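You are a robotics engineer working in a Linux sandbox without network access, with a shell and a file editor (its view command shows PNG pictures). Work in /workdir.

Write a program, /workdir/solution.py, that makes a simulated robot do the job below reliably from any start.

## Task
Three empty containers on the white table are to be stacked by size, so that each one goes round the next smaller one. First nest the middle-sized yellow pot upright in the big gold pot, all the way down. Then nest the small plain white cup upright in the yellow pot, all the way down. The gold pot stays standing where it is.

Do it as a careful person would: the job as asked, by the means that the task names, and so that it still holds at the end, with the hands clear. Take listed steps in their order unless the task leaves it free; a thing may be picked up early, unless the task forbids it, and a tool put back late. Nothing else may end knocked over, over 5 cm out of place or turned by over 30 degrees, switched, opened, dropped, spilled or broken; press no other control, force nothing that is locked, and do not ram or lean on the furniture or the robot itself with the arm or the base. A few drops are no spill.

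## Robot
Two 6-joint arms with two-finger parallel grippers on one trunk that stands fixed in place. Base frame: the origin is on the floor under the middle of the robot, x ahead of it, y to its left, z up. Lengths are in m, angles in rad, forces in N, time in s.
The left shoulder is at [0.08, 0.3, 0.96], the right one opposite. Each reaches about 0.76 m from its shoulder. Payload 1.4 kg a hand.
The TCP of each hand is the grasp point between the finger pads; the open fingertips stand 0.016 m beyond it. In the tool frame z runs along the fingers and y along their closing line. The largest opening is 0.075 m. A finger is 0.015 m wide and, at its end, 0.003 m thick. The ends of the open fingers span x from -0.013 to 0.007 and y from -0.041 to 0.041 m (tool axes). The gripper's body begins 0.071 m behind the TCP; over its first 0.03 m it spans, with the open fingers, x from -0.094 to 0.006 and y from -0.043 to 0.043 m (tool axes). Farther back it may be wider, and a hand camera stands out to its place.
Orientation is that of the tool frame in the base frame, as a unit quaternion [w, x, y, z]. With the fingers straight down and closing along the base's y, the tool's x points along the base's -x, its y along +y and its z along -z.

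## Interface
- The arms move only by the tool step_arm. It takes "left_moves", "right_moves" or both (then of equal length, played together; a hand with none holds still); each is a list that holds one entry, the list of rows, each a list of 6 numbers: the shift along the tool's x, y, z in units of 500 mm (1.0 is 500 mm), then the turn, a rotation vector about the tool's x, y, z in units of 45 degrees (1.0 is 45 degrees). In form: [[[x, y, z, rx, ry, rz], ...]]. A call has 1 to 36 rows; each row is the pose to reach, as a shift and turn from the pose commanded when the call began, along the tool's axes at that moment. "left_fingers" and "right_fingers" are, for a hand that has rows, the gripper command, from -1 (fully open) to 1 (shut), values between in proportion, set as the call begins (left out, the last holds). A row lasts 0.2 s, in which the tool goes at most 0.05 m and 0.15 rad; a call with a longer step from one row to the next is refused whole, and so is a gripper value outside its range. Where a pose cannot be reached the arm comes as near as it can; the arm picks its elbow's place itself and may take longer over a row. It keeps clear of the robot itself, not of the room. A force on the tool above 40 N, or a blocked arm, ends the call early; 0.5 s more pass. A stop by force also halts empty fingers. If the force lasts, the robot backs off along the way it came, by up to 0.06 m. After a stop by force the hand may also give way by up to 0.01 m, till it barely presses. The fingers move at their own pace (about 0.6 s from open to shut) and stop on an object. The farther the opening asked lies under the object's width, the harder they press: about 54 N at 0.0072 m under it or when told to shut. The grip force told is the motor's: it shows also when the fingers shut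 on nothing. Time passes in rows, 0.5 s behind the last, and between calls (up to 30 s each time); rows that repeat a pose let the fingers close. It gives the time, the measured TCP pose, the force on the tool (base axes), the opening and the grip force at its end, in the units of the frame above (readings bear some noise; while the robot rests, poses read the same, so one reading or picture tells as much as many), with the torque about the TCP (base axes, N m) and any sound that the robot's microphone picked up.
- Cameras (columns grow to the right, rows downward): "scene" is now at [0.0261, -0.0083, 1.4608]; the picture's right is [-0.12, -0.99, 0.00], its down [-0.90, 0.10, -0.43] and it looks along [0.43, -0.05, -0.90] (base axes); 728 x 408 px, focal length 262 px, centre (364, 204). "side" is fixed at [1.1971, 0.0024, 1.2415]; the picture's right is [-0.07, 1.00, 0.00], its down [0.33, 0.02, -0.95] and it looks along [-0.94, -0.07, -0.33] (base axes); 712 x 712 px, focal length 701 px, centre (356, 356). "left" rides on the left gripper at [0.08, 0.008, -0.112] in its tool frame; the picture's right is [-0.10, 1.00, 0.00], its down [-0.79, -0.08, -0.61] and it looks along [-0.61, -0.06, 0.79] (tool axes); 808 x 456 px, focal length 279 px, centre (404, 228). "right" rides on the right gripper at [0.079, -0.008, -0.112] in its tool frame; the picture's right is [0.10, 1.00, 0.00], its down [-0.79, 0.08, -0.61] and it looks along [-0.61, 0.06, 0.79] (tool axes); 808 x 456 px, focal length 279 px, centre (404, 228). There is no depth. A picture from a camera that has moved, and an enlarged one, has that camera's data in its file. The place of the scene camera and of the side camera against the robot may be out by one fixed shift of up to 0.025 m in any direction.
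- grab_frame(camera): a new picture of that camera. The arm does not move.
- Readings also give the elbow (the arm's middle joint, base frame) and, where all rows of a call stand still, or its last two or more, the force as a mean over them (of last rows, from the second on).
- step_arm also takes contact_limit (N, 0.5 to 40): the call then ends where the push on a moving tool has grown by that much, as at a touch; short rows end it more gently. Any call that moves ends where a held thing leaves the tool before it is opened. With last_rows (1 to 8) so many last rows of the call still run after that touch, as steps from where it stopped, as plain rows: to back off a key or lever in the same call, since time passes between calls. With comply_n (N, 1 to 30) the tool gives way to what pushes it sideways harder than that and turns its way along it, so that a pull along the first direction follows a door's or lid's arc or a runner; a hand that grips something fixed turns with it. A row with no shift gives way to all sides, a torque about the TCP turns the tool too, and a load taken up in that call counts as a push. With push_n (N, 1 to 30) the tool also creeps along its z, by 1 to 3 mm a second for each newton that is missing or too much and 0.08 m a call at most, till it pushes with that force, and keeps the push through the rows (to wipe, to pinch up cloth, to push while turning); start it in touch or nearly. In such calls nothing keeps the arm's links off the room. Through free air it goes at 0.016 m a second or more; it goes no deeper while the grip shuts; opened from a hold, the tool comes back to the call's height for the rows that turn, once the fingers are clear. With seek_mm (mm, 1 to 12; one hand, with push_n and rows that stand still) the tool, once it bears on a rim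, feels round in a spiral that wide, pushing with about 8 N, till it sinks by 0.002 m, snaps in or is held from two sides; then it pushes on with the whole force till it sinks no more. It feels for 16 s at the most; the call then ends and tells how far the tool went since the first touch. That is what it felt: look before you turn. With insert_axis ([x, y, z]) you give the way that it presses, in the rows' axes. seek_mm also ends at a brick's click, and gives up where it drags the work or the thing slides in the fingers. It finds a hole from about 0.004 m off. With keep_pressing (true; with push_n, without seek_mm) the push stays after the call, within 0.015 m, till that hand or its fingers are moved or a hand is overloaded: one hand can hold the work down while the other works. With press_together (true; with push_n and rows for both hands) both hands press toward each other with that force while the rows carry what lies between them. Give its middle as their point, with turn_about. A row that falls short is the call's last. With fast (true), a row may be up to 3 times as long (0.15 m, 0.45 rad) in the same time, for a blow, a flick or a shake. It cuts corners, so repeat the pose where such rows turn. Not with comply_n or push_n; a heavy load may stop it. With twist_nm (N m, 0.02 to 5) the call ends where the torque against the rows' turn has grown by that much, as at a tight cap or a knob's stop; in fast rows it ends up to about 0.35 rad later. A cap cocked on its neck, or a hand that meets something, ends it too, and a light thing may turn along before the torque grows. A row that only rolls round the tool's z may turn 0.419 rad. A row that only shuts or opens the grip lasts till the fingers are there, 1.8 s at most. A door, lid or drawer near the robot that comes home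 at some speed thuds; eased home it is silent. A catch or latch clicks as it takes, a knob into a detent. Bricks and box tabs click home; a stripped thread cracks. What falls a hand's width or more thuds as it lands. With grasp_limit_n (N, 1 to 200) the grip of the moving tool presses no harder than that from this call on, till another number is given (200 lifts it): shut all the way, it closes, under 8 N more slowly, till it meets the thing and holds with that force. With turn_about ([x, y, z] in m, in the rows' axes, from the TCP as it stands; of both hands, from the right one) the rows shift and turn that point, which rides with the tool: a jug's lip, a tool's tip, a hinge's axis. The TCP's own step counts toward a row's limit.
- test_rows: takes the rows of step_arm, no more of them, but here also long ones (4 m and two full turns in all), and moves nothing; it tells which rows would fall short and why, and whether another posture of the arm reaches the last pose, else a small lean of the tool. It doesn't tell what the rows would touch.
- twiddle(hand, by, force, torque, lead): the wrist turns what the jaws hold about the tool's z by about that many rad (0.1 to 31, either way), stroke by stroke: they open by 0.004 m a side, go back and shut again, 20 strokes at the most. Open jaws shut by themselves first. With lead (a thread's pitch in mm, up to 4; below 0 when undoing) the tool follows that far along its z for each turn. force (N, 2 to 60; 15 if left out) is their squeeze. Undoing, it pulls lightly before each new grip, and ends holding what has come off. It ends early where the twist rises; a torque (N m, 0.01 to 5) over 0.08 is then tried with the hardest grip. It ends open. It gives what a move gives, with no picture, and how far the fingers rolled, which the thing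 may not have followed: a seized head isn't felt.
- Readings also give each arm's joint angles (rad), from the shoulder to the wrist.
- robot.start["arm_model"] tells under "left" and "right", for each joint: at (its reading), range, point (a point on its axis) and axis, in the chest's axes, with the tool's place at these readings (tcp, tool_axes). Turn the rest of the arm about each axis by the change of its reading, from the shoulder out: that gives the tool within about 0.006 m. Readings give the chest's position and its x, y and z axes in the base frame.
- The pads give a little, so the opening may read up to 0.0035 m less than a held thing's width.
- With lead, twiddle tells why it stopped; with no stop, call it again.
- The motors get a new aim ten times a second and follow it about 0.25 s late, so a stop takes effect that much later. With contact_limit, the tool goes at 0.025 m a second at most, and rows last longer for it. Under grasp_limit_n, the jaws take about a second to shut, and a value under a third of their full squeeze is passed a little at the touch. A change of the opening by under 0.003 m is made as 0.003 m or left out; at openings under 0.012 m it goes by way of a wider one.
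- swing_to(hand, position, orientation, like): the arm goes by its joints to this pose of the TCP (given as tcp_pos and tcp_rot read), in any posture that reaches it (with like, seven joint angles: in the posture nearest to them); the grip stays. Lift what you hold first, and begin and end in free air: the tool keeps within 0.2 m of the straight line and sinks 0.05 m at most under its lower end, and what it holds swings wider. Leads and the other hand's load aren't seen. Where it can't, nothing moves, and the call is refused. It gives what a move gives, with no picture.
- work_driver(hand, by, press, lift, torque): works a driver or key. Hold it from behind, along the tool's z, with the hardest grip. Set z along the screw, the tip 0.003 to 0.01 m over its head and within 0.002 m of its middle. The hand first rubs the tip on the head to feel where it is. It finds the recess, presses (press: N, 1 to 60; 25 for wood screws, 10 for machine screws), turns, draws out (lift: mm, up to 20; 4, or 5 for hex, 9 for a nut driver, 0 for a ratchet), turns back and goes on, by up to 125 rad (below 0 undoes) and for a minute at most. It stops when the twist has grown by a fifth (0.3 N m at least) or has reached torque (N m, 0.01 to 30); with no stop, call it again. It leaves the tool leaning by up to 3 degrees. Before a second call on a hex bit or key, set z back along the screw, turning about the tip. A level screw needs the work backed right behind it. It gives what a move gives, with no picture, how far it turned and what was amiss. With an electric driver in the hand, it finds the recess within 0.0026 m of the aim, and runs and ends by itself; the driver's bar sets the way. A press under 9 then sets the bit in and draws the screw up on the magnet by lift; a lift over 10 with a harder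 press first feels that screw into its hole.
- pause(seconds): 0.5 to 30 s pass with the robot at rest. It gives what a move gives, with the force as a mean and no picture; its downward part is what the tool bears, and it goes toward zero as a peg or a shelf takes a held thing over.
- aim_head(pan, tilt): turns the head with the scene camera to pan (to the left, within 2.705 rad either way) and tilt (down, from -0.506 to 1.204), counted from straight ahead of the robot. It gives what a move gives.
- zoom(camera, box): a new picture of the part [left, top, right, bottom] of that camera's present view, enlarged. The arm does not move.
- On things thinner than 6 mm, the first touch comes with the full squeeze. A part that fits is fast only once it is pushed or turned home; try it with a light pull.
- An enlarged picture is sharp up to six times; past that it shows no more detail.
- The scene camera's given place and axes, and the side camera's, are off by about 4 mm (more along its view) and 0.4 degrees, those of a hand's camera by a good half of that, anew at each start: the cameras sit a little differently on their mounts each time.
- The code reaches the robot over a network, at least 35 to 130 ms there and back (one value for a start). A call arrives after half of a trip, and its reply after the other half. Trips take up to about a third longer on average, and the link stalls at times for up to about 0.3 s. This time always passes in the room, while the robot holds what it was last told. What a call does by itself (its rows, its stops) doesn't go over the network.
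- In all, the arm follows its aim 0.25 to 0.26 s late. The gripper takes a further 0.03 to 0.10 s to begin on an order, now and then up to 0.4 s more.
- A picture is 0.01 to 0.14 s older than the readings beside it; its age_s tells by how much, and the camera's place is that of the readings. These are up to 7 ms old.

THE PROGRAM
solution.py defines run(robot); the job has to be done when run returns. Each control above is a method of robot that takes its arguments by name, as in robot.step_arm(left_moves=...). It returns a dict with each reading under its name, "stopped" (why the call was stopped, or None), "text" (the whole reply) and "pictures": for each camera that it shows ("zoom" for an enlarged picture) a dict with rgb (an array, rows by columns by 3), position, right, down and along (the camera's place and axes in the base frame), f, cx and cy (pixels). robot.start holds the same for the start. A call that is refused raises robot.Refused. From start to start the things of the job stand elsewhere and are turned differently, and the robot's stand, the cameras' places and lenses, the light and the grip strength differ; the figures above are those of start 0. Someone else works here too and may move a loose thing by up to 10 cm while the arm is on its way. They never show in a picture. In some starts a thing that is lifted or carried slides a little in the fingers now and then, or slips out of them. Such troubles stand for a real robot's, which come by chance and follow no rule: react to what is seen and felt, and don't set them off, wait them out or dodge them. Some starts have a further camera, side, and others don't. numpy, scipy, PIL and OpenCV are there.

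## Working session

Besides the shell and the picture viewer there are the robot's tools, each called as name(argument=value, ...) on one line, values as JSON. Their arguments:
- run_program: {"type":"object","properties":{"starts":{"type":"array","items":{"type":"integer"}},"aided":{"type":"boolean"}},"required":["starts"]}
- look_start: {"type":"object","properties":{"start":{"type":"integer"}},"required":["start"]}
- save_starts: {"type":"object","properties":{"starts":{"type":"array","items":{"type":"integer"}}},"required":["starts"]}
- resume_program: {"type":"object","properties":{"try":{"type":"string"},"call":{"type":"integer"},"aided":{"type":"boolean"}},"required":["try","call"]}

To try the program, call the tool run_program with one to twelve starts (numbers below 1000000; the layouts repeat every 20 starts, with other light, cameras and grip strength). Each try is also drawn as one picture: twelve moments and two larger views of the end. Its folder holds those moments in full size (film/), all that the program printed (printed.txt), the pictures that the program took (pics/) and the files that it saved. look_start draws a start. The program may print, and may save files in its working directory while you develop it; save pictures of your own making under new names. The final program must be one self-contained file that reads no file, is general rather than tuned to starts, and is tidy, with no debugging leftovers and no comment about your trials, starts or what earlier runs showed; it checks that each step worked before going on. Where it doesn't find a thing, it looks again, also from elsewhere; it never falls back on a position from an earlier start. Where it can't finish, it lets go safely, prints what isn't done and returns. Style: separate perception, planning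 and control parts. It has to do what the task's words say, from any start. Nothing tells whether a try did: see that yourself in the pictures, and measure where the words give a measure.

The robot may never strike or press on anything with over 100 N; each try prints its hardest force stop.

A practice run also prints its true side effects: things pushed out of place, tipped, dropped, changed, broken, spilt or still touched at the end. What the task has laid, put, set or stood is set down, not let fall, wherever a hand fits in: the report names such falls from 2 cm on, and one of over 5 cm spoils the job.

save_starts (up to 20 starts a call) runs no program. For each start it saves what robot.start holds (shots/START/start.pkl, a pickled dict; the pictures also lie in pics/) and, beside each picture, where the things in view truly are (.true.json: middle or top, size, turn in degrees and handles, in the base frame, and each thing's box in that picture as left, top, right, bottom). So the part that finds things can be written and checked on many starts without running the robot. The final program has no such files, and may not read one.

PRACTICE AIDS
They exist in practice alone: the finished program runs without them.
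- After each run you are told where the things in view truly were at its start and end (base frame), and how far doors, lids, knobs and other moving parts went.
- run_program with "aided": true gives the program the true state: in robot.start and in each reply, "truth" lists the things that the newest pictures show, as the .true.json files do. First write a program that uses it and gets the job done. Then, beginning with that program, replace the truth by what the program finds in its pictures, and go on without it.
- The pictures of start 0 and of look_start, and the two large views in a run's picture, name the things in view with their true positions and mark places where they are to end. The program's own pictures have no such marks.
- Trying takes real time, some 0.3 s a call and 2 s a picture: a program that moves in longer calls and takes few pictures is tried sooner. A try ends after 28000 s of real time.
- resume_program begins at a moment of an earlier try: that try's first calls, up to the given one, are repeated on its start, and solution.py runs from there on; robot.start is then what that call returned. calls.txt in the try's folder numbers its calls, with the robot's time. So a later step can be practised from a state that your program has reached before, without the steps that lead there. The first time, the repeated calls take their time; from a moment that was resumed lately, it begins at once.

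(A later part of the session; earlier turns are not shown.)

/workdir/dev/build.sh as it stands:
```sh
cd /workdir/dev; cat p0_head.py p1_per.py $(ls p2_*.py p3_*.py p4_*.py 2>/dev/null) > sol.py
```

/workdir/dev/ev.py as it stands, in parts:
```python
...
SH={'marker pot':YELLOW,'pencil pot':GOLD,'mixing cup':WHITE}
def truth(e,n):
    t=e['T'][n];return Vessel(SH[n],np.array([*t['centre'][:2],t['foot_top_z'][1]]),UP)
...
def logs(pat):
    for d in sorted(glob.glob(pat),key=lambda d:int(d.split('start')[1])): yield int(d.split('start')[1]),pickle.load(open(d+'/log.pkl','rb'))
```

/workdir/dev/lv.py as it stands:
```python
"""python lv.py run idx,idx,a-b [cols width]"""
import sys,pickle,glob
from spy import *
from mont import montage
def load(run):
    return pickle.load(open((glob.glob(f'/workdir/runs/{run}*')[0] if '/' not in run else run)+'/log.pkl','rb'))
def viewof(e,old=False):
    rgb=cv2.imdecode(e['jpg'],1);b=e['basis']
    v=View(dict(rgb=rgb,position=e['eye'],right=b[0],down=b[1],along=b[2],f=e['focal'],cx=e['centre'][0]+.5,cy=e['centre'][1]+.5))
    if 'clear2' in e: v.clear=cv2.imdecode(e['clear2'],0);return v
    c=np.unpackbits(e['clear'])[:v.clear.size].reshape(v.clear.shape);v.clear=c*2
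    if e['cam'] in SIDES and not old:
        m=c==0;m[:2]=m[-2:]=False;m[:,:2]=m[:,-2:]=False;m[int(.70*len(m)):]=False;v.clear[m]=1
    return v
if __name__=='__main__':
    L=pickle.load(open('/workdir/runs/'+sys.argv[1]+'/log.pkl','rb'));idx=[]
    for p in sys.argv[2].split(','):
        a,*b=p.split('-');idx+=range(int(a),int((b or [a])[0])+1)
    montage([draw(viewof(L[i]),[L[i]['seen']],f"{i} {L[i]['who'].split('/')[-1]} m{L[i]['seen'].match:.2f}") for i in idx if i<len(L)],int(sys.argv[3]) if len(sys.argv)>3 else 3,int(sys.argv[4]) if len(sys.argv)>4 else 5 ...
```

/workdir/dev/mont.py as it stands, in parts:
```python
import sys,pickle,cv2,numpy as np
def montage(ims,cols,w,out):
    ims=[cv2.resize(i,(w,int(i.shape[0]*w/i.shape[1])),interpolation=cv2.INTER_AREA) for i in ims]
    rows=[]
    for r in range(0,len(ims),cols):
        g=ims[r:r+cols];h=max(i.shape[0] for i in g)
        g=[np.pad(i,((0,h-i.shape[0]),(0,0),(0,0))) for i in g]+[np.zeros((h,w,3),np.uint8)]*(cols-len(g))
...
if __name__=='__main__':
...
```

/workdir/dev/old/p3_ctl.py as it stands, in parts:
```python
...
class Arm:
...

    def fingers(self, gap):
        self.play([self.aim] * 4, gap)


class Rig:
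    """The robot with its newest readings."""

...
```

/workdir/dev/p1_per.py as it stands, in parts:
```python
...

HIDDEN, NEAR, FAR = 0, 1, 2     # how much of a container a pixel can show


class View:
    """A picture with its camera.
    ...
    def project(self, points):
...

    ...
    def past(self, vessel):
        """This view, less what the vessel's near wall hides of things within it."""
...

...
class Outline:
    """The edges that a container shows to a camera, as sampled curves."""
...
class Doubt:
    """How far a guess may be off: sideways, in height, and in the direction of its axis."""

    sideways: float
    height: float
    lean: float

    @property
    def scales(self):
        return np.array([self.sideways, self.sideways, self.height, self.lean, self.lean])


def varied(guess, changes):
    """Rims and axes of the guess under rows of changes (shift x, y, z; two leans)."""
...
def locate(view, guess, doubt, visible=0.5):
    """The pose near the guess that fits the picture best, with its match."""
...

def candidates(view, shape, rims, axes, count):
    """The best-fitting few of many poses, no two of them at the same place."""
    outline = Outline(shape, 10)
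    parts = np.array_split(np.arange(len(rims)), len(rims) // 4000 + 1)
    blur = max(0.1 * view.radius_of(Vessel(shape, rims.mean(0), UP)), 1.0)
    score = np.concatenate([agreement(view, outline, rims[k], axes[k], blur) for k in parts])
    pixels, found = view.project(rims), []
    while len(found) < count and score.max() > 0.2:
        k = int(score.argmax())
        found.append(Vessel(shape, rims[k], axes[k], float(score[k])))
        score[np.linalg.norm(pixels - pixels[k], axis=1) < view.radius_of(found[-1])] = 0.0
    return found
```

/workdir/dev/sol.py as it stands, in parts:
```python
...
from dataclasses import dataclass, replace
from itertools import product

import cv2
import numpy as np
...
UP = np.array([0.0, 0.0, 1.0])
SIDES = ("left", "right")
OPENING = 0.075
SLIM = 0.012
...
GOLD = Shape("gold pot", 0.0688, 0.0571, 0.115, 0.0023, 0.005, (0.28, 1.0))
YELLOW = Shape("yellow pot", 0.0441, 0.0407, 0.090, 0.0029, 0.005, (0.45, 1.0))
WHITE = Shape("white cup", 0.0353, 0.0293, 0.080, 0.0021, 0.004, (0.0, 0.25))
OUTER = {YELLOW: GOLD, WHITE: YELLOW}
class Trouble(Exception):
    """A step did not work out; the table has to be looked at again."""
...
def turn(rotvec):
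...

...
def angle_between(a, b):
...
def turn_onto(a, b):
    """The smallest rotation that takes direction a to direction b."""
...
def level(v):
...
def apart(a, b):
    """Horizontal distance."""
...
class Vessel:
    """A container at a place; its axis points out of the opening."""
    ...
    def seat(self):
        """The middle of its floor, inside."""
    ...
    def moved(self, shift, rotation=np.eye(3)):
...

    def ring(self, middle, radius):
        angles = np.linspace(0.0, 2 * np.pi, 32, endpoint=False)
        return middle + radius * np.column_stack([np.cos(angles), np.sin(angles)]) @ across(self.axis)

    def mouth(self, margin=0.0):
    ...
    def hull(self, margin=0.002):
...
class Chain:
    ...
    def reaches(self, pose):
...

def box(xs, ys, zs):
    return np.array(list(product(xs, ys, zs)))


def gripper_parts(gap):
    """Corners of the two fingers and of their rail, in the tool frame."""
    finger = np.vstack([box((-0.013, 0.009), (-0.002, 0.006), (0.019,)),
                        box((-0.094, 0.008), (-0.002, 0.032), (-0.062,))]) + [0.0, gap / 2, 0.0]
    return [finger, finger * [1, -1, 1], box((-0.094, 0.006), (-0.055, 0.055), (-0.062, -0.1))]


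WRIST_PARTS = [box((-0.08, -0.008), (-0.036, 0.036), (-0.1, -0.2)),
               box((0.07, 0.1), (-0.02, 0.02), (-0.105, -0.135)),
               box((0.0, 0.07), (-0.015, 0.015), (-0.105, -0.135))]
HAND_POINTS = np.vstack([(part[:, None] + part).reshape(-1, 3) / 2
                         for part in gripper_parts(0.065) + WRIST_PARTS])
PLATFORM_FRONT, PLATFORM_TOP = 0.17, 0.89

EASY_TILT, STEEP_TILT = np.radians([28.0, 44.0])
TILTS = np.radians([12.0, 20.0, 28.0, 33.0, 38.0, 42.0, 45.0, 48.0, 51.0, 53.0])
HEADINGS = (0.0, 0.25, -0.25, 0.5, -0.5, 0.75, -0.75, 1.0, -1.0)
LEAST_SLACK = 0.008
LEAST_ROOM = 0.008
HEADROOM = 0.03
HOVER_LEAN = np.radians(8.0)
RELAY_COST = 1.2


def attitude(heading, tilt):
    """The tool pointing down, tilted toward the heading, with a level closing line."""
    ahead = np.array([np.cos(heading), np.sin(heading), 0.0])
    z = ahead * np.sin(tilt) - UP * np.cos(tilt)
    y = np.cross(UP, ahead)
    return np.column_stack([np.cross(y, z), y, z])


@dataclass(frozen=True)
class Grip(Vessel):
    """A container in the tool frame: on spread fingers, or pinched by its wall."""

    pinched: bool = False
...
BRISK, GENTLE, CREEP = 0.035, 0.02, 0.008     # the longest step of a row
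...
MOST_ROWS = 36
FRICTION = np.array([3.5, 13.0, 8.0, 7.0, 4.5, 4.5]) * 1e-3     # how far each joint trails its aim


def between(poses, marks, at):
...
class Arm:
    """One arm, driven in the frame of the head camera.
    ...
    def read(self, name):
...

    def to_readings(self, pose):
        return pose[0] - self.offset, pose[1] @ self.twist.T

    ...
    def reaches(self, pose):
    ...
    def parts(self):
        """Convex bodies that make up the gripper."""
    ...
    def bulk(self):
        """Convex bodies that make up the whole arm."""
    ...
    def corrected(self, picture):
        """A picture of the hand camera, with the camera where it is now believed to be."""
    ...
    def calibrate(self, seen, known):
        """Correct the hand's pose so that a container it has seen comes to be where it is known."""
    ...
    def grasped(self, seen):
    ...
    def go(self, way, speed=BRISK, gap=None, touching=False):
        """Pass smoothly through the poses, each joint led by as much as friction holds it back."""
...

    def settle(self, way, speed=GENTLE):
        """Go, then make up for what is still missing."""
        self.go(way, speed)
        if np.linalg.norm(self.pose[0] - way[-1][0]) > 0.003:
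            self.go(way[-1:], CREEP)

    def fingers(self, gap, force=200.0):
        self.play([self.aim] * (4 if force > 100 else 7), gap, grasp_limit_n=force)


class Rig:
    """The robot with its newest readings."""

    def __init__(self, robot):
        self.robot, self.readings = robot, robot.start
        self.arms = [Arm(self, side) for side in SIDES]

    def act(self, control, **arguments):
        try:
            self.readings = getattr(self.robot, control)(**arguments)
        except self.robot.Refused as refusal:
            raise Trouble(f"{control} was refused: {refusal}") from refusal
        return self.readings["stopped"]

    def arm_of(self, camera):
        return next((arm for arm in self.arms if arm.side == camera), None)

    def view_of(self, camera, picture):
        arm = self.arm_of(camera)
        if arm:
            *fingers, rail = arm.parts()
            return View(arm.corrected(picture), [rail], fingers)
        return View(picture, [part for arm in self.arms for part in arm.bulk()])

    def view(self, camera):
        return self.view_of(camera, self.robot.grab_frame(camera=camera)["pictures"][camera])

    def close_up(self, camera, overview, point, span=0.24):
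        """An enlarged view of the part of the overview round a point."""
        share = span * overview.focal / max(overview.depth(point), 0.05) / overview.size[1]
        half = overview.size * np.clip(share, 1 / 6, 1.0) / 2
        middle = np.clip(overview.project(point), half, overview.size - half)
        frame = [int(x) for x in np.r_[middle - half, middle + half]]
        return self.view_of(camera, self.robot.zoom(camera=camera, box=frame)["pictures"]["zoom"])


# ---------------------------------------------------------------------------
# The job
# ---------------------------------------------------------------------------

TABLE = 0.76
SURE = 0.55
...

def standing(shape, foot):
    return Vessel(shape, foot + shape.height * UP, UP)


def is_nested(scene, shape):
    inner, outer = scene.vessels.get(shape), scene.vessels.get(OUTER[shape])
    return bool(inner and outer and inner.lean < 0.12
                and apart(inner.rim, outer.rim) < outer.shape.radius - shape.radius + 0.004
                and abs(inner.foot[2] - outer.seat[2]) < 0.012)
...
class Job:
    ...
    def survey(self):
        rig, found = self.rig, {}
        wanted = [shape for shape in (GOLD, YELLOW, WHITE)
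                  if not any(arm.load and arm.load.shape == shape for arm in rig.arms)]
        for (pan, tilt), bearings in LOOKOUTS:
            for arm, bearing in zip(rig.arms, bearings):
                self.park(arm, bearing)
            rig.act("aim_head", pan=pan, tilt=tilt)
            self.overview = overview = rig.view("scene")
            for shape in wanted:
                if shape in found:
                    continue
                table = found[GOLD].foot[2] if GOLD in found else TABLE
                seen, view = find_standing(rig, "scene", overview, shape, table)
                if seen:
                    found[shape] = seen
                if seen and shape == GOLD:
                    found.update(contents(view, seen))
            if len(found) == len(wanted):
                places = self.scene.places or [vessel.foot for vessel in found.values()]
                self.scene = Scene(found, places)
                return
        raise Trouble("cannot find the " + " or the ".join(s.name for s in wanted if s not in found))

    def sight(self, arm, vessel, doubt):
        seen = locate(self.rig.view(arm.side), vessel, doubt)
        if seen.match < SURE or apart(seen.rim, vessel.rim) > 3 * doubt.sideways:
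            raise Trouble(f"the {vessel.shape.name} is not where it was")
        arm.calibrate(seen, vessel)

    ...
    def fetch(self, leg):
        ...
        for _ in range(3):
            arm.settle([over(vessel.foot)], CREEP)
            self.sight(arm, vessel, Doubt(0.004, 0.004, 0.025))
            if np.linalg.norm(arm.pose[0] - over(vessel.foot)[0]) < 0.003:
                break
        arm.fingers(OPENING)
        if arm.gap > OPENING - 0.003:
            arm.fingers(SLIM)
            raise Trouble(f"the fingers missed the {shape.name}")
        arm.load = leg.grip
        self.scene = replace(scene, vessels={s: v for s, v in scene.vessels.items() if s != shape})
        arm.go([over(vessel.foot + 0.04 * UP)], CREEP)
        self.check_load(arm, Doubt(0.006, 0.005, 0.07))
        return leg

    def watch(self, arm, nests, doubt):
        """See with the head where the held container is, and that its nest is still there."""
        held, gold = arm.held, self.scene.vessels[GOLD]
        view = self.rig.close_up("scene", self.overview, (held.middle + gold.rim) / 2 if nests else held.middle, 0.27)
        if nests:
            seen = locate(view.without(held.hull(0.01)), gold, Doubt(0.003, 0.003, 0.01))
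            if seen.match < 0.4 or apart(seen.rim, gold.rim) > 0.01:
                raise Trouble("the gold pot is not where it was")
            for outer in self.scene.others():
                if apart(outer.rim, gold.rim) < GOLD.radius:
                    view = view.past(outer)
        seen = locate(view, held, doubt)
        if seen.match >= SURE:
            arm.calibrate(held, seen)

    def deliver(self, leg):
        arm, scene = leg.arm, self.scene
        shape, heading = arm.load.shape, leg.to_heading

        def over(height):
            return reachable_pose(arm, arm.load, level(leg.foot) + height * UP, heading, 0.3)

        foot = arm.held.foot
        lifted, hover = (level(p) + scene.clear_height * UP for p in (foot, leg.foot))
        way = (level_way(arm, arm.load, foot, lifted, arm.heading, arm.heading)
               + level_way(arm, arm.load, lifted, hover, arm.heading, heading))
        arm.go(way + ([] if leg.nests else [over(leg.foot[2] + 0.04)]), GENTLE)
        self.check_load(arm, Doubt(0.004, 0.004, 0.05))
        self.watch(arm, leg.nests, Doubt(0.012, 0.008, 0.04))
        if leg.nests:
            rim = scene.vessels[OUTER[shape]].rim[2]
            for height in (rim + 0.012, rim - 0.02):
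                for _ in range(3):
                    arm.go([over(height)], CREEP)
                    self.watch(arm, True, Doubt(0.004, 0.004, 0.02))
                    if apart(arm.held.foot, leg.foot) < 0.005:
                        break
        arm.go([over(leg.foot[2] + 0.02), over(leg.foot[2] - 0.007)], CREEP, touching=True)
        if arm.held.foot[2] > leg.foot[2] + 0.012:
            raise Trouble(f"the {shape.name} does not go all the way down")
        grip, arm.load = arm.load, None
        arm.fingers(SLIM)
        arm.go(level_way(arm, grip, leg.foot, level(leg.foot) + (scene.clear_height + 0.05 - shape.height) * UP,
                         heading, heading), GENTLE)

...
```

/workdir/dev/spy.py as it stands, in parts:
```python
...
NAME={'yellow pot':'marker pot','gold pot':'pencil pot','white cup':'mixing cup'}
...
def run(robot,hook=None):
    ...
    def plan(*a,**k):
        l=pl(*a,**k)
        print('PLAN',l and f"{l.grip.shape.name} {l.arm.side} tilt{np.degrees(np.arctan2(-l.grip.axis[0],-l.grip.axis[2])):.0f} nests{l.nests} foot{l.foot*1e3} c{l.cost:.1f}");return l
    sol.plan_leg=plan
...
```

```bash
cd /workdir/dev; python - <<'E'
s=open('p2_plan.py').read()
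i=s.index('def box(xs, ys, zs):')
head=s[:i]
new='''def box(xs, ys, zs):
    return np.array(list(product(xs, ys, zs)))


def gripper_parts(gap):
    """Corners of the two fingers and of their rail, in the tool frame."""
    finger = np.vstack([box((-0.013, 0.009), (-0.002, 0.006), (0.019,)),
                        box((-0.094, 0.008), (-0.002, 0.032), (-0.062,))]) + [0.0, gap / 2, 0.0]
    return [finger, finger * [1, -1, 1], box((-0.094, 0.006), (-0.055, 0.055), (-0.062, -0.1))]


WRIST_PARTS = [box((-0.08, -0.008), (-0.036, 0.036), (-0.1, -0.2)),
               box((0.07, 0.1), (-0.02, 0.02), (-0.105, -0.135)),
               box((0.0, 0.07), (-0.015, 0.015), (-0.105, -0.135))]
HAND_POINTS = np.vstack([(part[:, None] + part).reshape(-1, 3) / 2
                         for part in gripper_parts(0.065) + WRIST_PARTS])
PLATFORM_FRONT, PLATFORM_TOP = 0.17, 0.89

# The farther the tool is tilted from straight down, the farther the arm reaches,
# but the sooner a rim slides off spread fingers.
EASY_TILT = np.radians(28.0)
STEEPEST_SPREAD = {YELLOW: np.radians(45.0), WHITE: np.radians(35.0)}
SPREAD_TILTS = np.radians([2.0, 12.0, 20.0, 28.0, 31.0, 33.0, 35.0, 38.0, 42.0, 45.0])
PINCH_TILTS = np.radians([42.0, 48.0, 54.0, 60.0, 65.0])
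HEADINGS = (0.0, 0.2, -0.2, 0.4, -0.4, 0.6, -0.6, 0.9, -0.9, 1.2, -1.2)
LEAST_SLACK = 0.008
LEAST_ROOM = 0.008
HEADROOM = 0.03
LIFT = 0.03
HOVER_LEAN, SEAT_LEAN = np.radians([12.0, 5.0])
RELAY_COST, PINCH_COST, HIGH_CARRY_COST = 1.0, 0.8, 0.5


def direction(heading):
    return np.array([np.cos(heading), np.sin(heading), 0.0])


def attitude(heading, tilt):
    """The tool pointing down, tilted toward the heading, with a level closing line."""
    z = direction(heading) * np.sin(tilt) - UP * np.cos(tilt)
    y = np.cross(UP, direction(heading))
    return np.column_stack([np.cross(y, z), y, z])


@dataclass(frozen=True)
class Grip(Vessel):
    """A container in the tool frame: on spread fingers, or pinched by its wall."""

    pinched: bool = False

    @property
    def tilt(self):
        return float(np.arctan2(-self.axis[0], -self.axis[2]))

    @property
    def loose_gap(self):
        return 0.03 if self.pinched else SLIM

    @property
    def tight_gap(self):
        return 0.0 if self.pinched else OPENING


def spread_grip(shape, tilt):
    axis = attitude(0.0, tilt).T @ UP
    depth = np.interp(tilt, np.radians([28.0, 45.0]), [0.008, 0.005])
    return Grip(shape, depth * axis, axis)


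def pinch_grip(shape, tilt, side):
    axis = attitude(0.0, tilt).T @ UP
    return Grip(shape, 0.007 * axis + [0.0, side * (shape.radius - 0.004), 0.0], axis, pinched=True)


def ways_to_hold(arms, shape):
    """(Cost, arm, grip) for each way of holding the container, the cheapest first."""
    steepest = STEEPEST_SPREAD[shape]
    grips = [(((tilt - EASY_TILT) / 0.35) ** 2 + (max(tilt - steepest + 0.07, 0.0) / 0.1) ** 2,
              spread_grip(shape, tilt)) for tilt in SPREAD_TILTS if tilt <= steepest]
    grips += [(PINCH_COST + ((tilt - PINCH_TILTS[0]) / 0.5) ** 2, pinch_grip(shape, tilt, side))
              for tilt in PINCH_TILTS for side in (1, -1)]
    return sorted(((cost, arm, grip) for cost, grip in grips for arm in arms), key=itemgetter(0))


def tool_pose(grip, foot, heading, lean=0.0):
    """The pose that puts the gripped container's foot there, upright but for the lean."""
    rotation = attitude(heading, grip.tilt)
    swing = turn(-lean * rotation[:, 1])
    rotation = swing @ turn_onto(rotation @ grip.axis, UP) @ rotation
    return foot - rotation @ grip.foot, rotation


def reachable_pose(arm, grip, foot, heading):
    """The most upright such pose that the arm reaches."""
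    for lean in np.linspace(0.0, 0.45, 31):
        pose = tool_pose(grip, foot, heading, lean)
        if arm.slack(pose) >= LEAST_SLACK:
            break
    return pose


def straight_way(arm, grip, start, end, start_heading, end_heading):
    """Poses that take the gripped container's foot along a straight line."""
    count = int(np.linalg.norm(end - start) / 0.04) + 1
    return [reachable_pose(arm, grip, start + share * (end - start),
                           start_heading + share * (end_heading - start_heading))
            for share in np.arange(1, count + 1) / count]


def room(pose, obstacles):
    """The hand's least distance from the containers and from the robot's own platform."""
    points = pose[0] + HAND_POINTS @ pose[1].T
    least = np.maximum(points[:, 0] - PLATFORM_FRONT, points[:, 2] - PLATFORM_TOP).min()
    for other in obstacles:
        beside = np.linalg.norm((points - other.rim)[:, :2], axis=1) - other.shape.radius
        least = min(least, np.maximum(beside, points[:, 2] - other.rim[2]).min())
    return least


def shortfall(value, plenty):
    return (1.5 * max(1.0 - value / plenty, 0.0)) ** 2


def stance(arm, grip, foot, obstacles, lift=LIFT, lean=0.0):
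    """(Cost, heading) of the best way to have the container there, and `lift` above it."""
    options = []
    for offset in HEADINGS:
        heading = arm.chain.bearing(foot) + offset
        upright, leaning = tool_pose(grip, foot, heading), tool_pose(grip, foot, heading, lean)
        above = tool_pose(grip, foot + lift * UP, heading, lean + HOVER_LEAN)
        slack = min(arm.slack(leaning), arm.slack(above))
        if slack < -0.02 and offset == 0.0:
            break
        free = room(upright, obstacles) if slack >= LEAST_SLACK else 0.0
        if free >= LEAST_ROOM:
            cost = offset ** 2 + shortfall(arm.slack(upright), 0.03) + shortfall(free, 0.035)
            options.append((cost, heading, leaning))
    for cost, heading, pose in sorted(options, key=itemgetter(0)):
        if arm.reaches(pose):
            return cost, heading
    return np.inf, None


@dataclass(frozen=True)
class Scene:
    """What is known of the table: the containers that stand on it, and places that are on it."""

    vessels: dict
    places: list

    @property
    def table(self):
        return self.vessels[GOLD].foot[2]

    @property
    def clear_height(self):
        return max(vessel.rim[2] for vessel in self.vessels.values()) + HEADROOM

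    def others(self, *shapes):
        return [vessel for shape, vessel in self.vessels.items() if shape not in shapes]

    def without(self, shape):
        return replace(self, vessels={vessel.shape: vessel for vessel in self.others(shape)})

    def is_nested(self, shape):
        inner, outer = self.vessels.get(shape), self.vessels.get(OUTER[shape])
        return bool(inner and outer and inner.lean < 0.12
                    and apart(inner.rim, outer.rim) < outer.shape.radius - shape.radius + 0.004
                    and abs(inner.foot[2] - outer.seat[2]) < 0.012)

    def undone(self):
        """The containers that are still to be nested, in their order."""
        return [shape for shape in OUTER if not self.is_nested(shape)]

    def leeway(self, shape, place):
        """How far a container at this place would be from the others."""
        return min(apart(place, other.rim) - shape.radius - other.shape.radius
                   for other in self.others(shape))

    def free_spots(self, shape):
        """Spots between the places where containers have stood, clear of the others."""
        spots = [level(np.dot(shares, self.places) / 6) + self.table * UP
                 for shares in product(range(7), repeat=len(self.places)) if sum(shares) == 6]
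        return [spot for spot in spots if self.leeway(shape, spot) > 0.03]


@dataclass(frozen=True)
class Leg:
    """One carry by one arm, at a height: into the next container if `nests`, else onto the table."""

    arm: object
    grip: Grip
    from_heading: float
    to_heading: float
    height: float
    foot: np.ndarray
    nests: bool
    cost: float


def passes_low(leg, scene, origin):
    """Whether the carry can stay just over the table without meeting anything."""
    start, end = (level(place) + (scene.table + LIFT) * UP for place in (origin, leg.foot))
    shape = leg.grip.shape
    return all(room(pose, scene.others(shape)) > 0.015
               and scene.leeway(shape, leg.grip.moved(*pose).rim) > 0.025
               for pose in straight_way(leg.arm, leg.grip, start, end, leg.from_heading, leg.to_heading))


def nest_stance(arm, grip, scene):
    """(Foot, cost, heading) for putting the container into the next one, a little on the near side."""
    shape, outer = grip.shape, scene.vessels[OUTER[grip.shape]]
    play = outer.shape.foot_radius - outer.shape.wall - shape.foot_radius
    foot = outer.seat - 0.35 * play * direction(arm.chain.bearing(outer.seat))
    if grip.pinched:
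        return foot, np.inf, None
    return foot, *stance(arm, grip, foot, scene.others(shape, GOLD, outer.shape),
                         scene.clear_height - foot[2], SEAT_LEAN * (2 if grip is arm.load else 1))


def best_leg(ways, scene, origin, spot, limit=np.inf):
    """The cheapest carry under the limit from the origin to a spot, or with None into the nest."""
    best = None
    for cost, arm, grip in ways:
        if cost >= limit:
            break
        others = scene.others(grip.shape)
        foot, effort, end = (nest_stance(arm, grip, scene) if spot is None
                             else (spot, *stance(arm, grip, spot, others)))
        if cost + effort >= limit:
            continue
        taking, start = (0.0, arm.heading) if grip is arm.load else stance(arm, grip, origin, others)
        leg = Leg(arm, grip, start, end, scene.clear_height, foot, spot is None, cost + effort + taking)
        if leg.cost < limit and not leg.nests:
            leg = (replace(leg, height=scene.table + LIFT) if passes_low(leg, scene, origin)
                   else replace(leg, cost=leg.cost + HIGH_CARRY_COST * (3 if grip.pinched else 1)))
        if leg.cost < limit:
            best, limit = leg, leg.cost
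    return best


def plan_leg(ways, arms, scene, origin, direct=True):
    """The next carry toward the nest: straight there if that is easy, else by way of the table."""
    shape = ways[0][2].shape
    best = best_leg(ways, scene, origin, None) if direct else None
    least, later_ways = best.cost if best else np.inf, ways_to_hold(arms, shape)
    for spot in scene.free_spots(shape):
        second = best_leg(later_ways, scene, spot, None, least - RELAY_COST)
        first = second and best_leg(ways, scene, origin, spot, least - RELAY_COST - second.cost)
        if first:
            best, least = first, first.cost + second.cost + RELAY_COST
    return best


def plan_set_down(arm, scene):
    """The easiest carry that puts what the arm holds on the table."""
    legs = [best_leg([(0.0, arm, arm.load)], scene, arm.held.foot, spot)
            for spot in scene.free_spots(arm.load.shape)]
    return min(filter(None, legs), key=attrgetter("cost"), default=None)


'''
open('p2_plan.py','w').write(head+new)
def sub(f,a,b):
    s=open(f).read();assert s.count(a)==1,(f,a);open(f,'w').write(s.replace(a,b))
sub('p0_head.py','from itertools import product\n','from itertools import product\nfrom operator import attrgetter, itemgetter\n')
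sub('p0_head.py','''    def ring(self, middle, radius):''','''    def ring(self, middle, radius):''')
s=open('p0_head.py').read().rstrip('\n')+'''


def standing(shape, foot):
    return Vessel(shape, foot + shape.height * UP, UP)


'''
open('p0_head.py','w').write(s)

s=open('p1_per.py').read().rstrip('\n')+'''


def find_standing(overview, close_up, shape, table, doubt):
    """The likeliest place of a container on the table, and the close-up that shows it."""
    xs, ys = np.meshgrid(np.arange(0.1, 0.9, 0.008), np.arange(-0.7, 0.8, 0.008))
    rims = np.column_stack([xs.ravel(), ys.ravel(), np.full(xs.size, table + shape.height)])
    best, best_view = None, None
    for guess in candidates(overview, shape, rims, 4):
        view = close_up(guess.middle)
        seen = locate(view, guess, doubt)
        if abs(seen.foot[2] - table) < 0.05 and seen.match >= (best.match if best else PLAUSIBLE):
            best, best_view = replace(seen, axis=UP), view
        if best and best.match >= CERTAIN:
            break
    return best, best_view


def contents(view, gold):
    """The containers that stand in the gold pot."""
    view, doubt = view.past(gold), Doubt(0.012, 0.004, 0.02)
    cup = locate(view, standing(WHITE, gold.seat + YELLOW.floor * UP), doubt)
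    around = view.without(cup.mouth(0.001)) if cup.match > 0.3 else view
    pot = locate(around, standing(YELLOW, gold.seat), doubt)
    if cup.match > 0.3 and pot.match >= PLAUSIBLE:
        cup = locate(view.past(pot), standing(WHITE, pot.seat), doubt)
    return [seen for seen in (pot, cup) if seen.match >= PLAUSIBLE]


def find_load(view, expected):
    """Where a held container is, or None; it may have slid and turned on the fingers."""
    near = locate(view, expected, Doubt(0.004, 0.004, 0.05))
    far = locate(view, expected, Doubt(0.008, 0.01, 0.15))
    seen = far if far.match > near.match + 0.05 else near
    return seen if seen.match >= SURE else None


'''
s=s.replace('''def candidates(view, shape, rims, axes, count):
    """The best-fitting few of many poses, no two of them at the same place."""
    outline = Outline(shape, 10)
''','''def candidates(view, shape, rims, count):
    """The best-fitting few of many upright poses, no two of them at the same place."""
    outline, axes = Outline(shape, 10), np.tile(UP, (len(rims), 1))
''')
s=s.replace("# how much of a container a pixel can show\n","# how much of a container a pixel can show\nPLAUSIBLE, SURE, CERTAIN = 0.42, 0.55, 0.7     # grades of a match\n")
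open('p1_per.py','w').write(s)

f='p3_ctl.py'
sub(f,'''    def to_readings(self, pose):''','''    @property
    def holding(self):
        """Whether something keeps the fingers from getting where they were sent."""
        return self.load is not None and abs(self.gap - self.load.tight_gap) > 0.0025

    def to_readings(self, pose):''')
sub(f,'''    def fingers(self, gap, force=200.0):
        self.play([self.aim] * (4 if force > 100 else 7), gap, grasp_limit_n=force)''','''    def fingers(self, gap):
        """Move the fingers; they close on a wall only gently."""
        if gap > 0.0:
            self.play([self.aim] * 4, gap, grasp_limit_n=NO_LIMIT)
        else:
            self.play([self.aim] * 7, gap, grasp_limit_n=PINCH_FORCE)''')
sub(f,'''# how far each joint trails its aim
''','''# how far each joint trails its aim
PINCH_FORCE, NO_LIMIT = 25.0, 200.0
''')
s=open(f).read();i=s.index('class Rig:')
s=s[:i]+'''class Rig:
    """The robot with its newest readings and pictures."""

    def __init__(self, robot):
        self.robot, self.readings = robot, robot.start
        self.arms = [Arm(self, side) for side in SIDES]
        self.overviews = {}

    def call(self, control, **arguments):
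        try:
            return getattr(self.robot, control)(**arguments)
        except self.robot.Refused as refusal:
            raise Trouble(f"{control} was refused: {refusal}") from refusal

    def act(self, control, **arguments):
        self.readings = self.call(control, **arguments)
        return self.readings["stopped"]

    def view_of(self, camera, picture):
        if camera in SIDES:
            arm = self.arms[SIDES.index(camera)]
            *fingers, rail = arm.parts()
            return View(arm.corrected(picture), [rail], fingers)
        return View(picture, [part for arm in self.arms for part in arm.bulk()])

    def view(self, camera):
        picture = self.call("grab_frame", camera=camera)["pictures"][camera]
        self.overviews[camera] = self.view_of(camera, picture)
        return self.overviews[camera]

    def close_up(self, camera, point, span=0.24):
        """An enlarged view round a point; the camera must stand as for its last full view."""
        overview = self.overviews[camera]
        share = span * overview.focal / max(overview.depth(point), 0.05) / overview.size[1]
        half = overview.size * np.clip(share, 1 / 6, 1.0) / 2
        middle = np.clip(overview.project(point), half, overview.size - half)
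        frame = [int(x) for x in np.r_[middle - half, middle + half]]
        return self.view_of(camera, self.call("zoom", camera=camera, box=frame)["pictures"]["zoom"])


'''
open(f,'w').write(s)
E
cat > p4_job.py <<'E'
# ---------------------------------------------------------------------------
# The job
# ---------------------------------------------------------------------------

HEAD = "scene"
DESK_HEIGHT = 0.76     # where the search begins; the gold pot's foot then tells the height
# Pan and tilt of the head, and the bearings of the two arms that clear its view.
LOOKOUTS = [((0.25, 1.0), (0.4, -0.1)), ((-0.2, 0.9), (0.9, -0.5)), ((0.6, 0.9), (-0.1, 0.2))]
MOST_ROUNDS, MOST_SETBACKS = 20, 5


class Job:
    """Rounds of looking at the table and making one carry, until all is nested."""

    def __init__(self, robot):
        self.rig = Rig(robot)
        self.scene = Scene({}, [])
        self.setbacks = 0

    # -- Looking

    def park(self, arm, bearing, tilt=0.7):
        """Take the hand up and back, with what it still holds."""
        if not arm.holding:
            arm.load = None
        position, rotation = arm.pose
        home = level(arm.chain.base) + 0.26 * direction(bearing) + 1.05 * UP
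        grip = arm.load or Grip(WHITE, np.zeros(3), rotation.T @ UP)
        foot = grip.moved(position, rotation).foot
        height = self.scene.clear_height - (0.0 if arm.load else 0.03) if self.scene.vessels else foot[2]
        lifted = level(foot) + max(foot[2], height) * UP
        if lifted[2] > foot[2] + 0.01:
            arm.go(straight_way(arm, grip, foot, lifted, arm.heading, arm.heading), GENTLE)
        if arm.load:
            end = home + 0.06 * direction(bearing) - 0.09 * UP
            arm.go(straight_way(arm, grip, lifted, end, arm.heading, bearing), GENTLE)
        elif (np.linalg.norm(position - home) > 0.03
              or angle_between(rotation[:, 2], attitude(bearing, tilt)[:, 2]) > 0.15):
            arm.go([(home, attitude(bearing, tilt))], gap=SLIM)

    def take_lookout(self, lookout):
        (pan, tilt), bearings = lookout
        for arm, bearing in zip(self.rig.arms, bearings):
            self.park(arm, bearing)
        self.rig.act("aim_head", pan=pan, tilt=tilt)

    def cameras(self, found):
        """Bring the head, then each free hand, to bear on the table; yields the camera."""
        for lookout in LOOKOUTS:
            self.take_lookout(lookout)
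            yield HEAD
        self.take_lookout(LOOKOUTS[0])
        for arm, bearing in product(self.rig.arms, (0.4, -0.4)):
            if not arm.load:
                self.park(arm, bearing, tilt=0.15)
                for known in found.values():
                    seen = locate(self.rig.view(arm.side), known, Doubt(0.03, 0.02, 0.06))
                    if seen.match >= CERTAIN:
                        arm.calibrate(seen, known)
                yield arm.side

    def search(self, camera, wanted, found):
        """Add to `found` what this camera shows better."""
        overview = self.rig.view(camera)
        doubt = Doubt(0.02, 0.02, 0.02 if camera == HEAD else 0.06)
        for shape in wanted:
            if shape != GOLD and shape in found and found[shape].match >= SURE:
                continue
            table = found[GOLD].foot[2] if GOLD in found else DESK_HEIGHT
            seen, view = find_standing(overview, partial(self.rig.close_up, camera), shape, table, doubt)
            if seen is None:
                continue
            for vessel in [seen] + (contents(view, seen) if shape == GOLD else []):
                match = found[vessel.shape].match if vessel.shape in found else 0.0
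                if vessel.shape in wanted and match < min(vessel.match, SURE):
                    found[vessel.shape] = vessel

    def survey(self):
        """Find all containers that are not in a hand."""
        held = [arm.load.shape for arm in self.rig.arms if arm.holding]
        wanted, found, looks = [shape for shape in (GOLD, YELLOW, WHITE) if shape not in held], {}, 0
        for looks, camera in enumerate(self.cameras(found), 1):
            self.search(camera, wanted, found)
            if all(shape in found and found[shape].match >= SURE for shape in wanted):
                break
        if looks > 1:
            self.take_lookout(LOOKOUTS[0])
            self.rig.view(HEAD)
        if GOLD in found:
            self.scene = replace(self.scene, vessels=found)
        if len(found) < len(wanted):
            raise Trouble("cannot find the " + " or the ".join(s.name for s in wanted if s not in found))
        if not self.scene.places:
            self.scene = replace(self.scene, places=[vessel.foot for vessel in found.values()])

    def sight(self, arm, vessel, doubt, tolerance):
        """See with the hand camera that the container is in its place, and where the hand is."""
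        seen = locate(self.rig.view(arm.side), vessel, doubt)
        if seen.match < PLAUSIBLE or apart(seen.rim, vessel.rim) > tolerance:
            raise Trouble(f"the {vessel.shape.name} is not where it was")
        arm.calibrate(seen, vessel)

    def check_load(self, arm):
        """Make sure that the container is held, and see how."""
        if not arm.holding:
            raise Trouble(f"the {arm.load.shape.name} is not in the hand")
        seen = find_load(self.rig.view(arm.side), arm.held)
        if seen:
            arm.grasped(seen)

    def watch_load(self, arm):
        """See with the head where the held container is."""
        held = arm.held
        seen = locate(self.rig.close_up(HEAD, held.middle), held, Doubt(0.012, 0.008, 0.04), 0.35)
        if seen.match >= SURE:
            arm.calibrate(held, seen)

    def watch_nesting(self, arm, doubt):
        """See where the held container is against the gold pot, with the head or else the hand."""
        held, gold = arm.held, self.scene.vessels[GOLD]
        view = self.rig.close_up(HEAD, (held.middle + gold.rim) / 2, 0.27)
        pot = locate(view.without(held.hull(0.01)), gold, Doubt(0.003, 0.003, 0.01), 0.3)
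        if pot.match >= PLAUSIBLE and apart(pot.rim, gold.rim) < 0.012:
            for outer in self.scene.others():
                if apart(outer.rim, gold.rim) < GOLD.radius:
                    view = view.past(outer)
            seen = locate(view, held, doubt, 0.3)
            if seen.match >= SURE:
                arm.calibrate(held, seen.moved(gold.rim - pot.rim))
                return
        pot = locate(self.rig.view(arm.side).without(held.hull(0.004)), gold, doubt, 0.2)
        if pot.match < PLAUSIBLE or apart(pot.rim, gold.rim) > 0.04:
            raise Trouble("the gold pot is not where it was")
        arm.calibrate(pot, gold)

    # -- Handling

    def plan(self, ways, origin, direct=True):
        leg = plan_leg(ways, self.rig.arms, self.scene, origin, direct)
        if leg is None:
            raise Trouble(f"there is no way to bring the {ways[0][2].shape.name} to its place")
        return leg

    def fetch(self, vessel):
        """Take the container and lift it off the table; returns the arm."""
        shape, foot = vessel.shape, vessel.foot
        leg = self.plan(ways_to_hold(self.rig.arms, shape), foot)
        arm, high = leg.arm, self.scene.clear_height + 0.03 - vessel.rim[2]

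        def over(height, back=0.0):
            place = foot + height * UP - back * direction(leg.from_heading)
            return reachable_pose(arm, leg.grip, place, leg.from_heading)

        arm.go([over(high + 0.02, back=0.05)], gap=SLIM)
        # A large offset counts as the arm's own only after a second look at the table.
        self.sight(arm, vessel, Doubt(0.02, 0.012, 0.06), 0.06 if self.setbacks else 0.025)
        leg = self.plan(ways_to_hold([arm], shape), foot)
        arm.settle([over(high), over(0.035)], gap=leg.grip.loose_gap)
        self.sight(arm, vessel, Doubt(0.008, 0.006, 0.04), 0.024)
        for _ in range(3):
            arm.settle([over(0.0)], CREEP)
            self.sight(arm, vessel, Doubt(0.004, 0.004, 0.025), 0.012)
            if np.linalg.norm(arm.pose[0] - over(0.0)[0]) < 0.003:
                break
        arm.load = leg.grip
        arm.fingers(leg.grip.tight_gap)
        if not arm.holding:
            raise Trouble(f"the fingers missed the {shape.name}")
        self.scene = self.scene.without(shape)
        arm.settle([over(LIFT)], CREEP)
        self.check_load(arm)
        return arm

    def carry(self, leg):
        """Bring the held container over its goal."""
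        arm, foot = leg.arm, leg.arm.held.foot
        lifted, above = (level(place) + leg.height * UP for place in (foot, leg.foot))
        way = (straight_way(arm, arm.load, foot, lifted, arm.heading, arm.heading)
               + straight_way(arm, arm.load, lifted, above, arm.heading, leg.to_heading))
        if not leg.nests:
            way += straight_way(arm, arm.load, above, leg.foot + LIFT * UP, leg.to_heading, leg.to_heading)
        arm.go(way, GENTLE)
        self.check_load(arm)

    def lower(self, leg):
        """Lower the held container until it stands, lining it up with its nest on the way."""
        arm, shape = leg.arm, leg.grip.shape

        def over(height):
            return reachable_pose(arm, arm.load, level(leg.foot) + height * UP, leg.to_heading)

        if leg.nests:
            self.watch_nesting(arm, Doubt(0.012, 0.008, 0.04))
            rim = self.scene.vessels[OUTER[shape]].rim[2]
            for height in (rim + 0.012, rim - 0.02):
                for _ in range(3):
                    arm.go([over(height)], CREEP)
                    self.watch_nesting(arm, Doubt(0.004, 0.004, 0.02))
                    if apart(arm.held.foot, leg.foot) < 0.005:
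                        break
                if apart(arm.held.foot, leg.foot) > 0.011:
                    raise Trouble(f"the {shape.name} does not line up with its nest")
        else:
            self.watch_load(arm)
        arm.go([over(leg.foot[2] + 0.02), over(leg.foot[2] - 0.004)], CREEP, touching=True)
        if arm.held.foot[2] > leg.foot[2] + 0.018:
            raise Trouble(f"the {shape.name} does not go all the way down")

    def let_go(self, leg):
        """Loosen the fingers, rocking the hand a little if they are caught."""
        arm, grip = leg.arm, leg.arm.load
        down = reachable_pose(arm, grip, leg.foot, leg.to_heading)
        for _ in range(10):
            arm.fingers(grip.loose_gap)
            if abs(arm.gap - grip.loose_gap) < 0.005:
                arm.load = None
                return
            arm.go([tool_pose(grip, leg.foot, leg.to_heading, 2 * SEAT_LEAN), down], CREEP, touching=True)
        arm.fingers(grip.tight_gap)
        raise Trouble(f"the fingers do not come free of the {grip.shape.name}")

    def deliver(self, leg):
        self.carry(leg)
        self.lower(leg)
        self.let_go(leg)

    def advance(self, shape):
        """Make one carry; a held container that has failed twice is set down to be taken anew."""
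        arm = next((arm for arm in self.rig.arms if arm.load), None)
        direct = arm is None or self.setbacks < 2
        arm = arm or self.fetch(self.scene.vessels[shape])
        self.deliver(self.plan([(0.0, arm, arm.load)], arm.held.foot, direct))

    def withdraw(self):
        """Set down whatever is still held and take the hands away."""
        for arm, bearing in zip(self.rig.arms, LOOKOUTS[0][1]):
            try:
                leg = arm.holding and plan_set_down(arm, self.scene)
                if leg:
                    self.deliver(leg)
                self.park(arm, bearing)
            except Trouble as trouble:
                print(f"The {arm.side} hand could not withdraw: {trouble}.")

    def run(self):
        for _ in range(MOST_ROUNDS):
            try:
                self.survey()
                if not self.scene.undone():
                    print("Done: the white cup stands in the yellow pot, and that in the gold pot.")
                    return
                self.advance(self.scene.undone()[0])
                self.setbacks = 0
            except Trouble as trouble:
                print(f"Setback: {trouble}.")
                self.setbacks += 1
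                if self.setbacks == MOST_SETBACKS:
                    break
        self.withdraw()
        for shape in self.scene.undone():
            print(f"Not done: the {shape.name} was not seen to stand in the {OUTER[shape].name}.")


def run(robot):
    Job(robot).run()
E
python - <<'E'
def sub(f,a,b):
    s=open(f).read();assert s.count(a)==1,(f,a);open(f,'w').write(s.replace(a,b))
sub('p0_head.py','from itertools import product\n','from functools import partial\nfrom itertools import product\n')
sub('p3_ctl.py','''    def settle(self, way, speed=GENTLE):
        """Go, then make up for what is still missing."""
        self.go(way, speed)''','''    def settle(self, way, speed=GENTLE, gap=None):
        """Go, then make up for what is still missing."""
        self.go(way, speed, gap)''')
sub('spy.py',"nests{l.nests} foot","pinch{l.grip.pinched} nests{l.nests} h{l.height*1e3:.0f} foot")
E
bash build.sh
cat > t6.py <<'E'
from ev import *
import sol,sys
class R:
    def __init__(s,st): s.start=st
def plan(rig,V,places,shapes=(YELLOW,WHITE)):
    sc=Scene(dict(V),places);o=[]
    for sh in shapes:
        for k in range(4):
            f=sc.vessels[sh].foot;leg=plan_leg(ways_to_hold(rig.arms,sh),rig.arms,sc,f)
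            if leg is None: o.append('NONE');return o
            a=leg.arm
            o.append(f"{sh.name[0]}:{a.side[0].upper()}{'P' if leg.grip.pinched else ''}{np.degrees(leg.grip.tilt):.0f} h{leg.from_heading-a.chain.bearing(f):.1f},{leg.to_heading-a.chain.bearing(leg.foot):.1f} c{leg.cost:.1f} {'N' if leg.nests else str(np.round(leg.foot[:2]*100))+('low' if leg.height<.85 else 'HIGH')}")
            sc.vessels[sh]=standing(sh,leg.foot)
            if leg.nests: break
    return o
def layouts():
    for s,L in sorted(list(logs('../runs/005_start*'))+list(logs('../runs/006_start*')),key=lambda x:x[0]):
        yield s,Rig(R(pickle.load(open(f'../shots/{s}/start.pkl','rb')))),{SH[n]:truth(L[0],n) for n in SH}
if __name__=='__main__':
    for s,rig,V in layouts():
        t=time.time();o=plan(rig,V,[v.foot for v in V.values()]);print(s,f'{time.time()-t:.1f}s',' | '.join(o))
E
python t6.py
```

```text
0 0.3s y:R42 h0.0,0.0 c0.8 N | w:L28 h0.0,0.0 c0.0 [46.  9.]low | w:R28 h0.0,0.0 c0.0 N
1 1.4s y:R42 h0.0,0.0 c0.5 N | w:L33 h0.0,0.0 c0.4 [58.  3.]low | w:R35 h0.0,0.0 c2.0 N
2 0.1s y:L35 h0.0,0.0 c0.2 N | w:L33 h0.0,0.0 c0.5 N
3 1.2s y:R42 h0.0,0.0 c0.7 N | w:L31 h0.0,0.0 c0.0 [55.  4.]low | w:R33 h-0.2,0.0 c0.7 N
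4 1.2s y:L28 h0.0,0.0 c0.0 N | w:L12 h-0.6,0.0 c1.2 N
5 0.5s y:R38 h0.0,0.0 c0.3 N | w:L28 h0.0,0.0 c0.0 [49.  5.]low | w:R28 h0.0,0.0 c0.0 N
6 3.7s y:RP60 h-0.2,0.0 c1.4 [53.  6.]low | y:R33 h0.0,0.0 c0.1 N | w:L28 h0.0,0.0 c0.0 [53.  6.]low | w:R31 h0.0,0.0 c0.1 N
7 0.1s y:L33 h0.0,0.0 c0.1 N | w:L31 h0.0,0.0 c0.0 N
8 2.1s y:R28 h0.0,0.0 c0.0 N | w:LP48 h0.0,0.0 c0.9 [51.  3.]low | w:R28 h0.0,0.0 c0.0 N
9 2.4s y:L28 h0.0,0.0 c0.0 [53.  9.]low | y:R38 h0.0,0.0 c0.3 N | w:L31 h0.0,-0.2 c0.1 [55.  4.]low | w:R33 h-0.2,0.0 c0.6 N
10 0.8s y:R35 h0.0,0.0 c0.2 N | w:L28 h0.0,0.0 c0.0 [50.  8.]low | w:R31 h0.0,0.0 c0.0 N
11 0.9s y:R35 h0.0,0.0 c0.1 N | w:L28 h0.0,0.0 c0.0 [51.  5.]low | w:R28 h0.0,0.0 c0.0 N
12 2.2s y:R45 h0.0,0.0 c1.4 N | w:L28 h0.0,0.0 c0.0 [49.  1.]low | w:R28 h0.0,0.0 c0.0 N
14 1.2s y:R35 h0.0,0.0 c0.1 N | w:L28 h0.0,0.0 c0.0 [53.  5.]low | w:R33 h-0.2,0.0 c0.2 N
15 0.0s y:L28 h0.0,0.0 c0.0 N | w:L28 h0.0,0.0 c0.0 N
16 0.7s y:R28 h0.0,0.0 c0.0 N | w:L28 h0.0,0.0 c0.0 [54. -0.]low | w:R28 h0.0,0.0 c0.0 N
17 0.2s y:R38 h0.0,0.0 c0.3 N | w:L35 h0.0,0.0 c0.7 N
19 0.7s y:L33 h0.0,0.0 c0.1 [52.  0.]low | y:R28 h0.0,0.0 c0.0 N | w:L28 h0.0,0.0 c0.0 [52.  0.]low | w:R28 h0.0,0.0 c0.0 N
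```

```bash
cd /workdir/dev; python - <<'E'
def sub(f,a,b):
    s=open(f).read();assert s.count(a)==1,(f,a);open(f,'w').write(s.replace(a,b))
sub('p2_plan.py','''        return self.vessels[GOLD].foot[2]

    @property
    def clear_height(self):
        return max(vessel.rim[2] for vessel in self.vessels.values()) + HEADROOM
''','''        return self.vessels[GOLD].foot[2] if GOLD in self.vessels else DESK_HEIGHT

    @property
    def clear_height(self):
        return self.table + GOLD.height + HEADROOM
''')
sub('p2_plan.py','HEADROOM = 0.03\n','DESK_HEIGHT = 0.76     # where the search begins; the gold pot then tells the height\nHEADROOM = 0.03\n')
sub('p2_plan.py','''    start, end = (level(place) + (scene.table + LIFT) * UP for place in (origin, leg.foot))
    shape = leg.grip.shape
''','''    start, end = (level(place) + (scene.table + LIFT) * UP for place in (origin, leg.foot))
    shape = leg.grip.shape
    if origin[2] > start[2] + LIFT:
        return False
''')
sub('p4_job.py','''DESK_HEIGHT = 0.76     # where the search begins; the gold pot's foot then tells the height
''','')
sub('p4_job.py','''        height = self.scene.clear_height - (0.0 if arm.load else 0.03) if self.scene.vessels else foot[2]
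''','''        height = self.scene.clear_height - (0.0 if arm.load else 0.03)
''')
sub('p4_job.py','''found[GOLD].foot[2] if GOLD in found else DESK_HEIGHT''','''Scene(found, []).table''')
E
bash build.sh
cat > t17.py <<'E'
from t6 import *
from multiprocessing import Pool
LL=list(layouts())
def one(i):
    s,rig,V=LL[i];P=[v.foot for v in V.values()];out=[]
    for sh in (WHITE,YELLOW,GOLD):
        for a in np.arange(6)*np.pi/3:
            W=dict(V);W[sh]=V[sh].moved(.1*direction(a))
            if sh==WHITE: W[YELLOW]=standing(YELLOW,V[GOLD].seat)
            if Scene(W,P).leeway(sh,W[sh].rim)<.01: continue
            o=plan(rig,W,P,(WHITE,) if sh==WHITE else (YELLOW,WHITE))
            if 'NONE' in o or any('HIGH' in x and 'P' in x for x in o) or len(o)>4: out.append(f"{s} {sh.name} {np.round(W[sh].rim[:2]*100)} r{min(apart(W[sh].rim,x.chain.base) for x in rig.arms):.2f} lw{Scene(W,P).leeway(sh,W[sh].rim):.2f} {' | '.join(o)}")
    return out
for o in Pool(2).map(one,range(len(LL)),1): print(*o,sep='\n') if o else 0
E
time python t17.py
cat > t18.py <<'E'
from lv import *
for d in sorted(glob.glob('../runs/011_start*')):
    L=pickle.load(open(d+'/log.pkl','rb'));o=[]
    for i,e in enumerate(L[:50]):
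        if e['who']=='deliver/check_load' and L[i+1]['guess'].shape==GOLD and L[i+1]['who'].endswith('watch'):
            held=e['seen'];g=L[i+1]['guess'];h2=L[i+2]['seen'];v=viewof(e).without(held.hull(.004))
            f=locate(v,g,Doubt(.012,.008,.04),.2);far=locate(v,g.moved(np.array([0,.08,0])),Doubt(.012,.008,.04),.2)
            T=e['T'];t=np.array(T[NAME[held.shape.name]]['centre'])-T['pencil pot']['centre'];R=turn_onto(f.axis,UP)
            o.append(f"{held.shape.name[0]} m{f.match:.2f}/{far.match:.2f} {np.round((R@(held.middle-f.middle)-t)*1e3).astype(int)}")
    print(d[-11:],' | '.join(o))
E
python t18.py
```

```text
1 gold pot [ 77. -17.] r0.72 lw0.17 NONE
1 gold pot [72. -8.] r0.69 lw0.07 NONE
1 gold pot [ 72. -26.] r0.66 lw0.21 y:R45 h0.0,0.0 c2.1 N | NONE
2 gold pot [71.  5.] r0.70 lw0.15 NONE
2 gold pot [66. -4.] r0.66 lw0.19 NONE
3 gold pot [ 70. -11.] r0.66 lw0.17 y:R45 h0.0,0.0 c2.4 N | NONE
4 white cup [18. 58.] r0.30 lw0.33 NONE
4 white cup [13. 49.] r0.20 lw0.31 NONE
4 white cup [18. 40.] r0.16 lw0.22 NONE
6 yellow pot [79. -6.] r0.77 lw0.17 NONE
6 yellow pot [ 74. -15.] r0.69 lw0.11 y:RP65 h0.2,-0.4 c3.2 [53.  6.]HIGH | y:R33 h0.0,0.0 c0.1 N | w:L28 h0.0,0.0 c0.0 [53.  6.]low | w:R31 h0.0,0.0 c0.1 N
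6 gold pot [ 62. -16.] r0.57 lw0.01 y:LP65 h0.2,0.0 c3.4 [53. -2.]HIGH | y:R31 h0.0,0.0 c0.0 N | w:L28 h0.0,0.0 c0.0 [53. -2.]low | w:R28 h0.0,0.0 c0.0 N
7 gold pot [66. -2.] r0.66 lw0.09 y:L33 h0.0,-0.2 c0.1 [57. 10.]low | y:R45 h0.0,0.0 c2.3 N | NONE
8 white cup [78. 10.] r0.75 lw0.28 NONE
9 gold pot [70. -9.] r0.68 lw0.22 y:L28 h0.0,0.0 c0.0 [52. 11.]low | y:R45 h0.0,0.0 c4.1 N | NONE
9 gold pot [65. -1.] r0.66 lw0.12 y:L45 h0.0,0.0 c3.0 N | NONE
011_start10 y m0.43/0.02 [0 1 0] | w m0.59/-0.02 [-3  3  2]
011_start11 y m0.48/0.01 [0 1 0] | w m0.64/0.05 [ 3  1 -1]
011_start12 y m0.61/-0.02 [-1  0  0]
011_start14 y m0.44/0.11 [1 1 0]
011_start16 y m0.61/0.02 [1 1 0] | w m0.72/0.10 [2 1 0]
011_start17 y m0.47/0.03 [1 0 0] | w m0.68/0.06 [-5  9 19] | w m0.71/0.05 [-4  4 17] | w m0.67/0.05 [-4  8 18]
011_start19 y m0.59/-0.02 [1 1 0] | w m0.64/0.05 [3 2 1]
/011_start4 y m0.58/0.00 [-3  2  4] | w m0.84/-0.10 [0 1 1]
/011_start5 y m0.35/0.01 [-2  0  1] | w m0.69/0.06 [1 2 0]
/011_start7 y m0.43/0.07 [-1  0  1] | w m0.72/0.02 [-3  2 11] | w m0.65/-0.05 [-3  1 10] | w m0.72/0.01 [-2  1 12]
/011_start8 y m0.60/0.02 [0 1 1] | w m0.65/-0.07 [0 0 0]
/011_start9 y m0.34/0.04 [0 0 0]
real	3m0.316s
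user	5m30.313s
sys	0m0.292s
```

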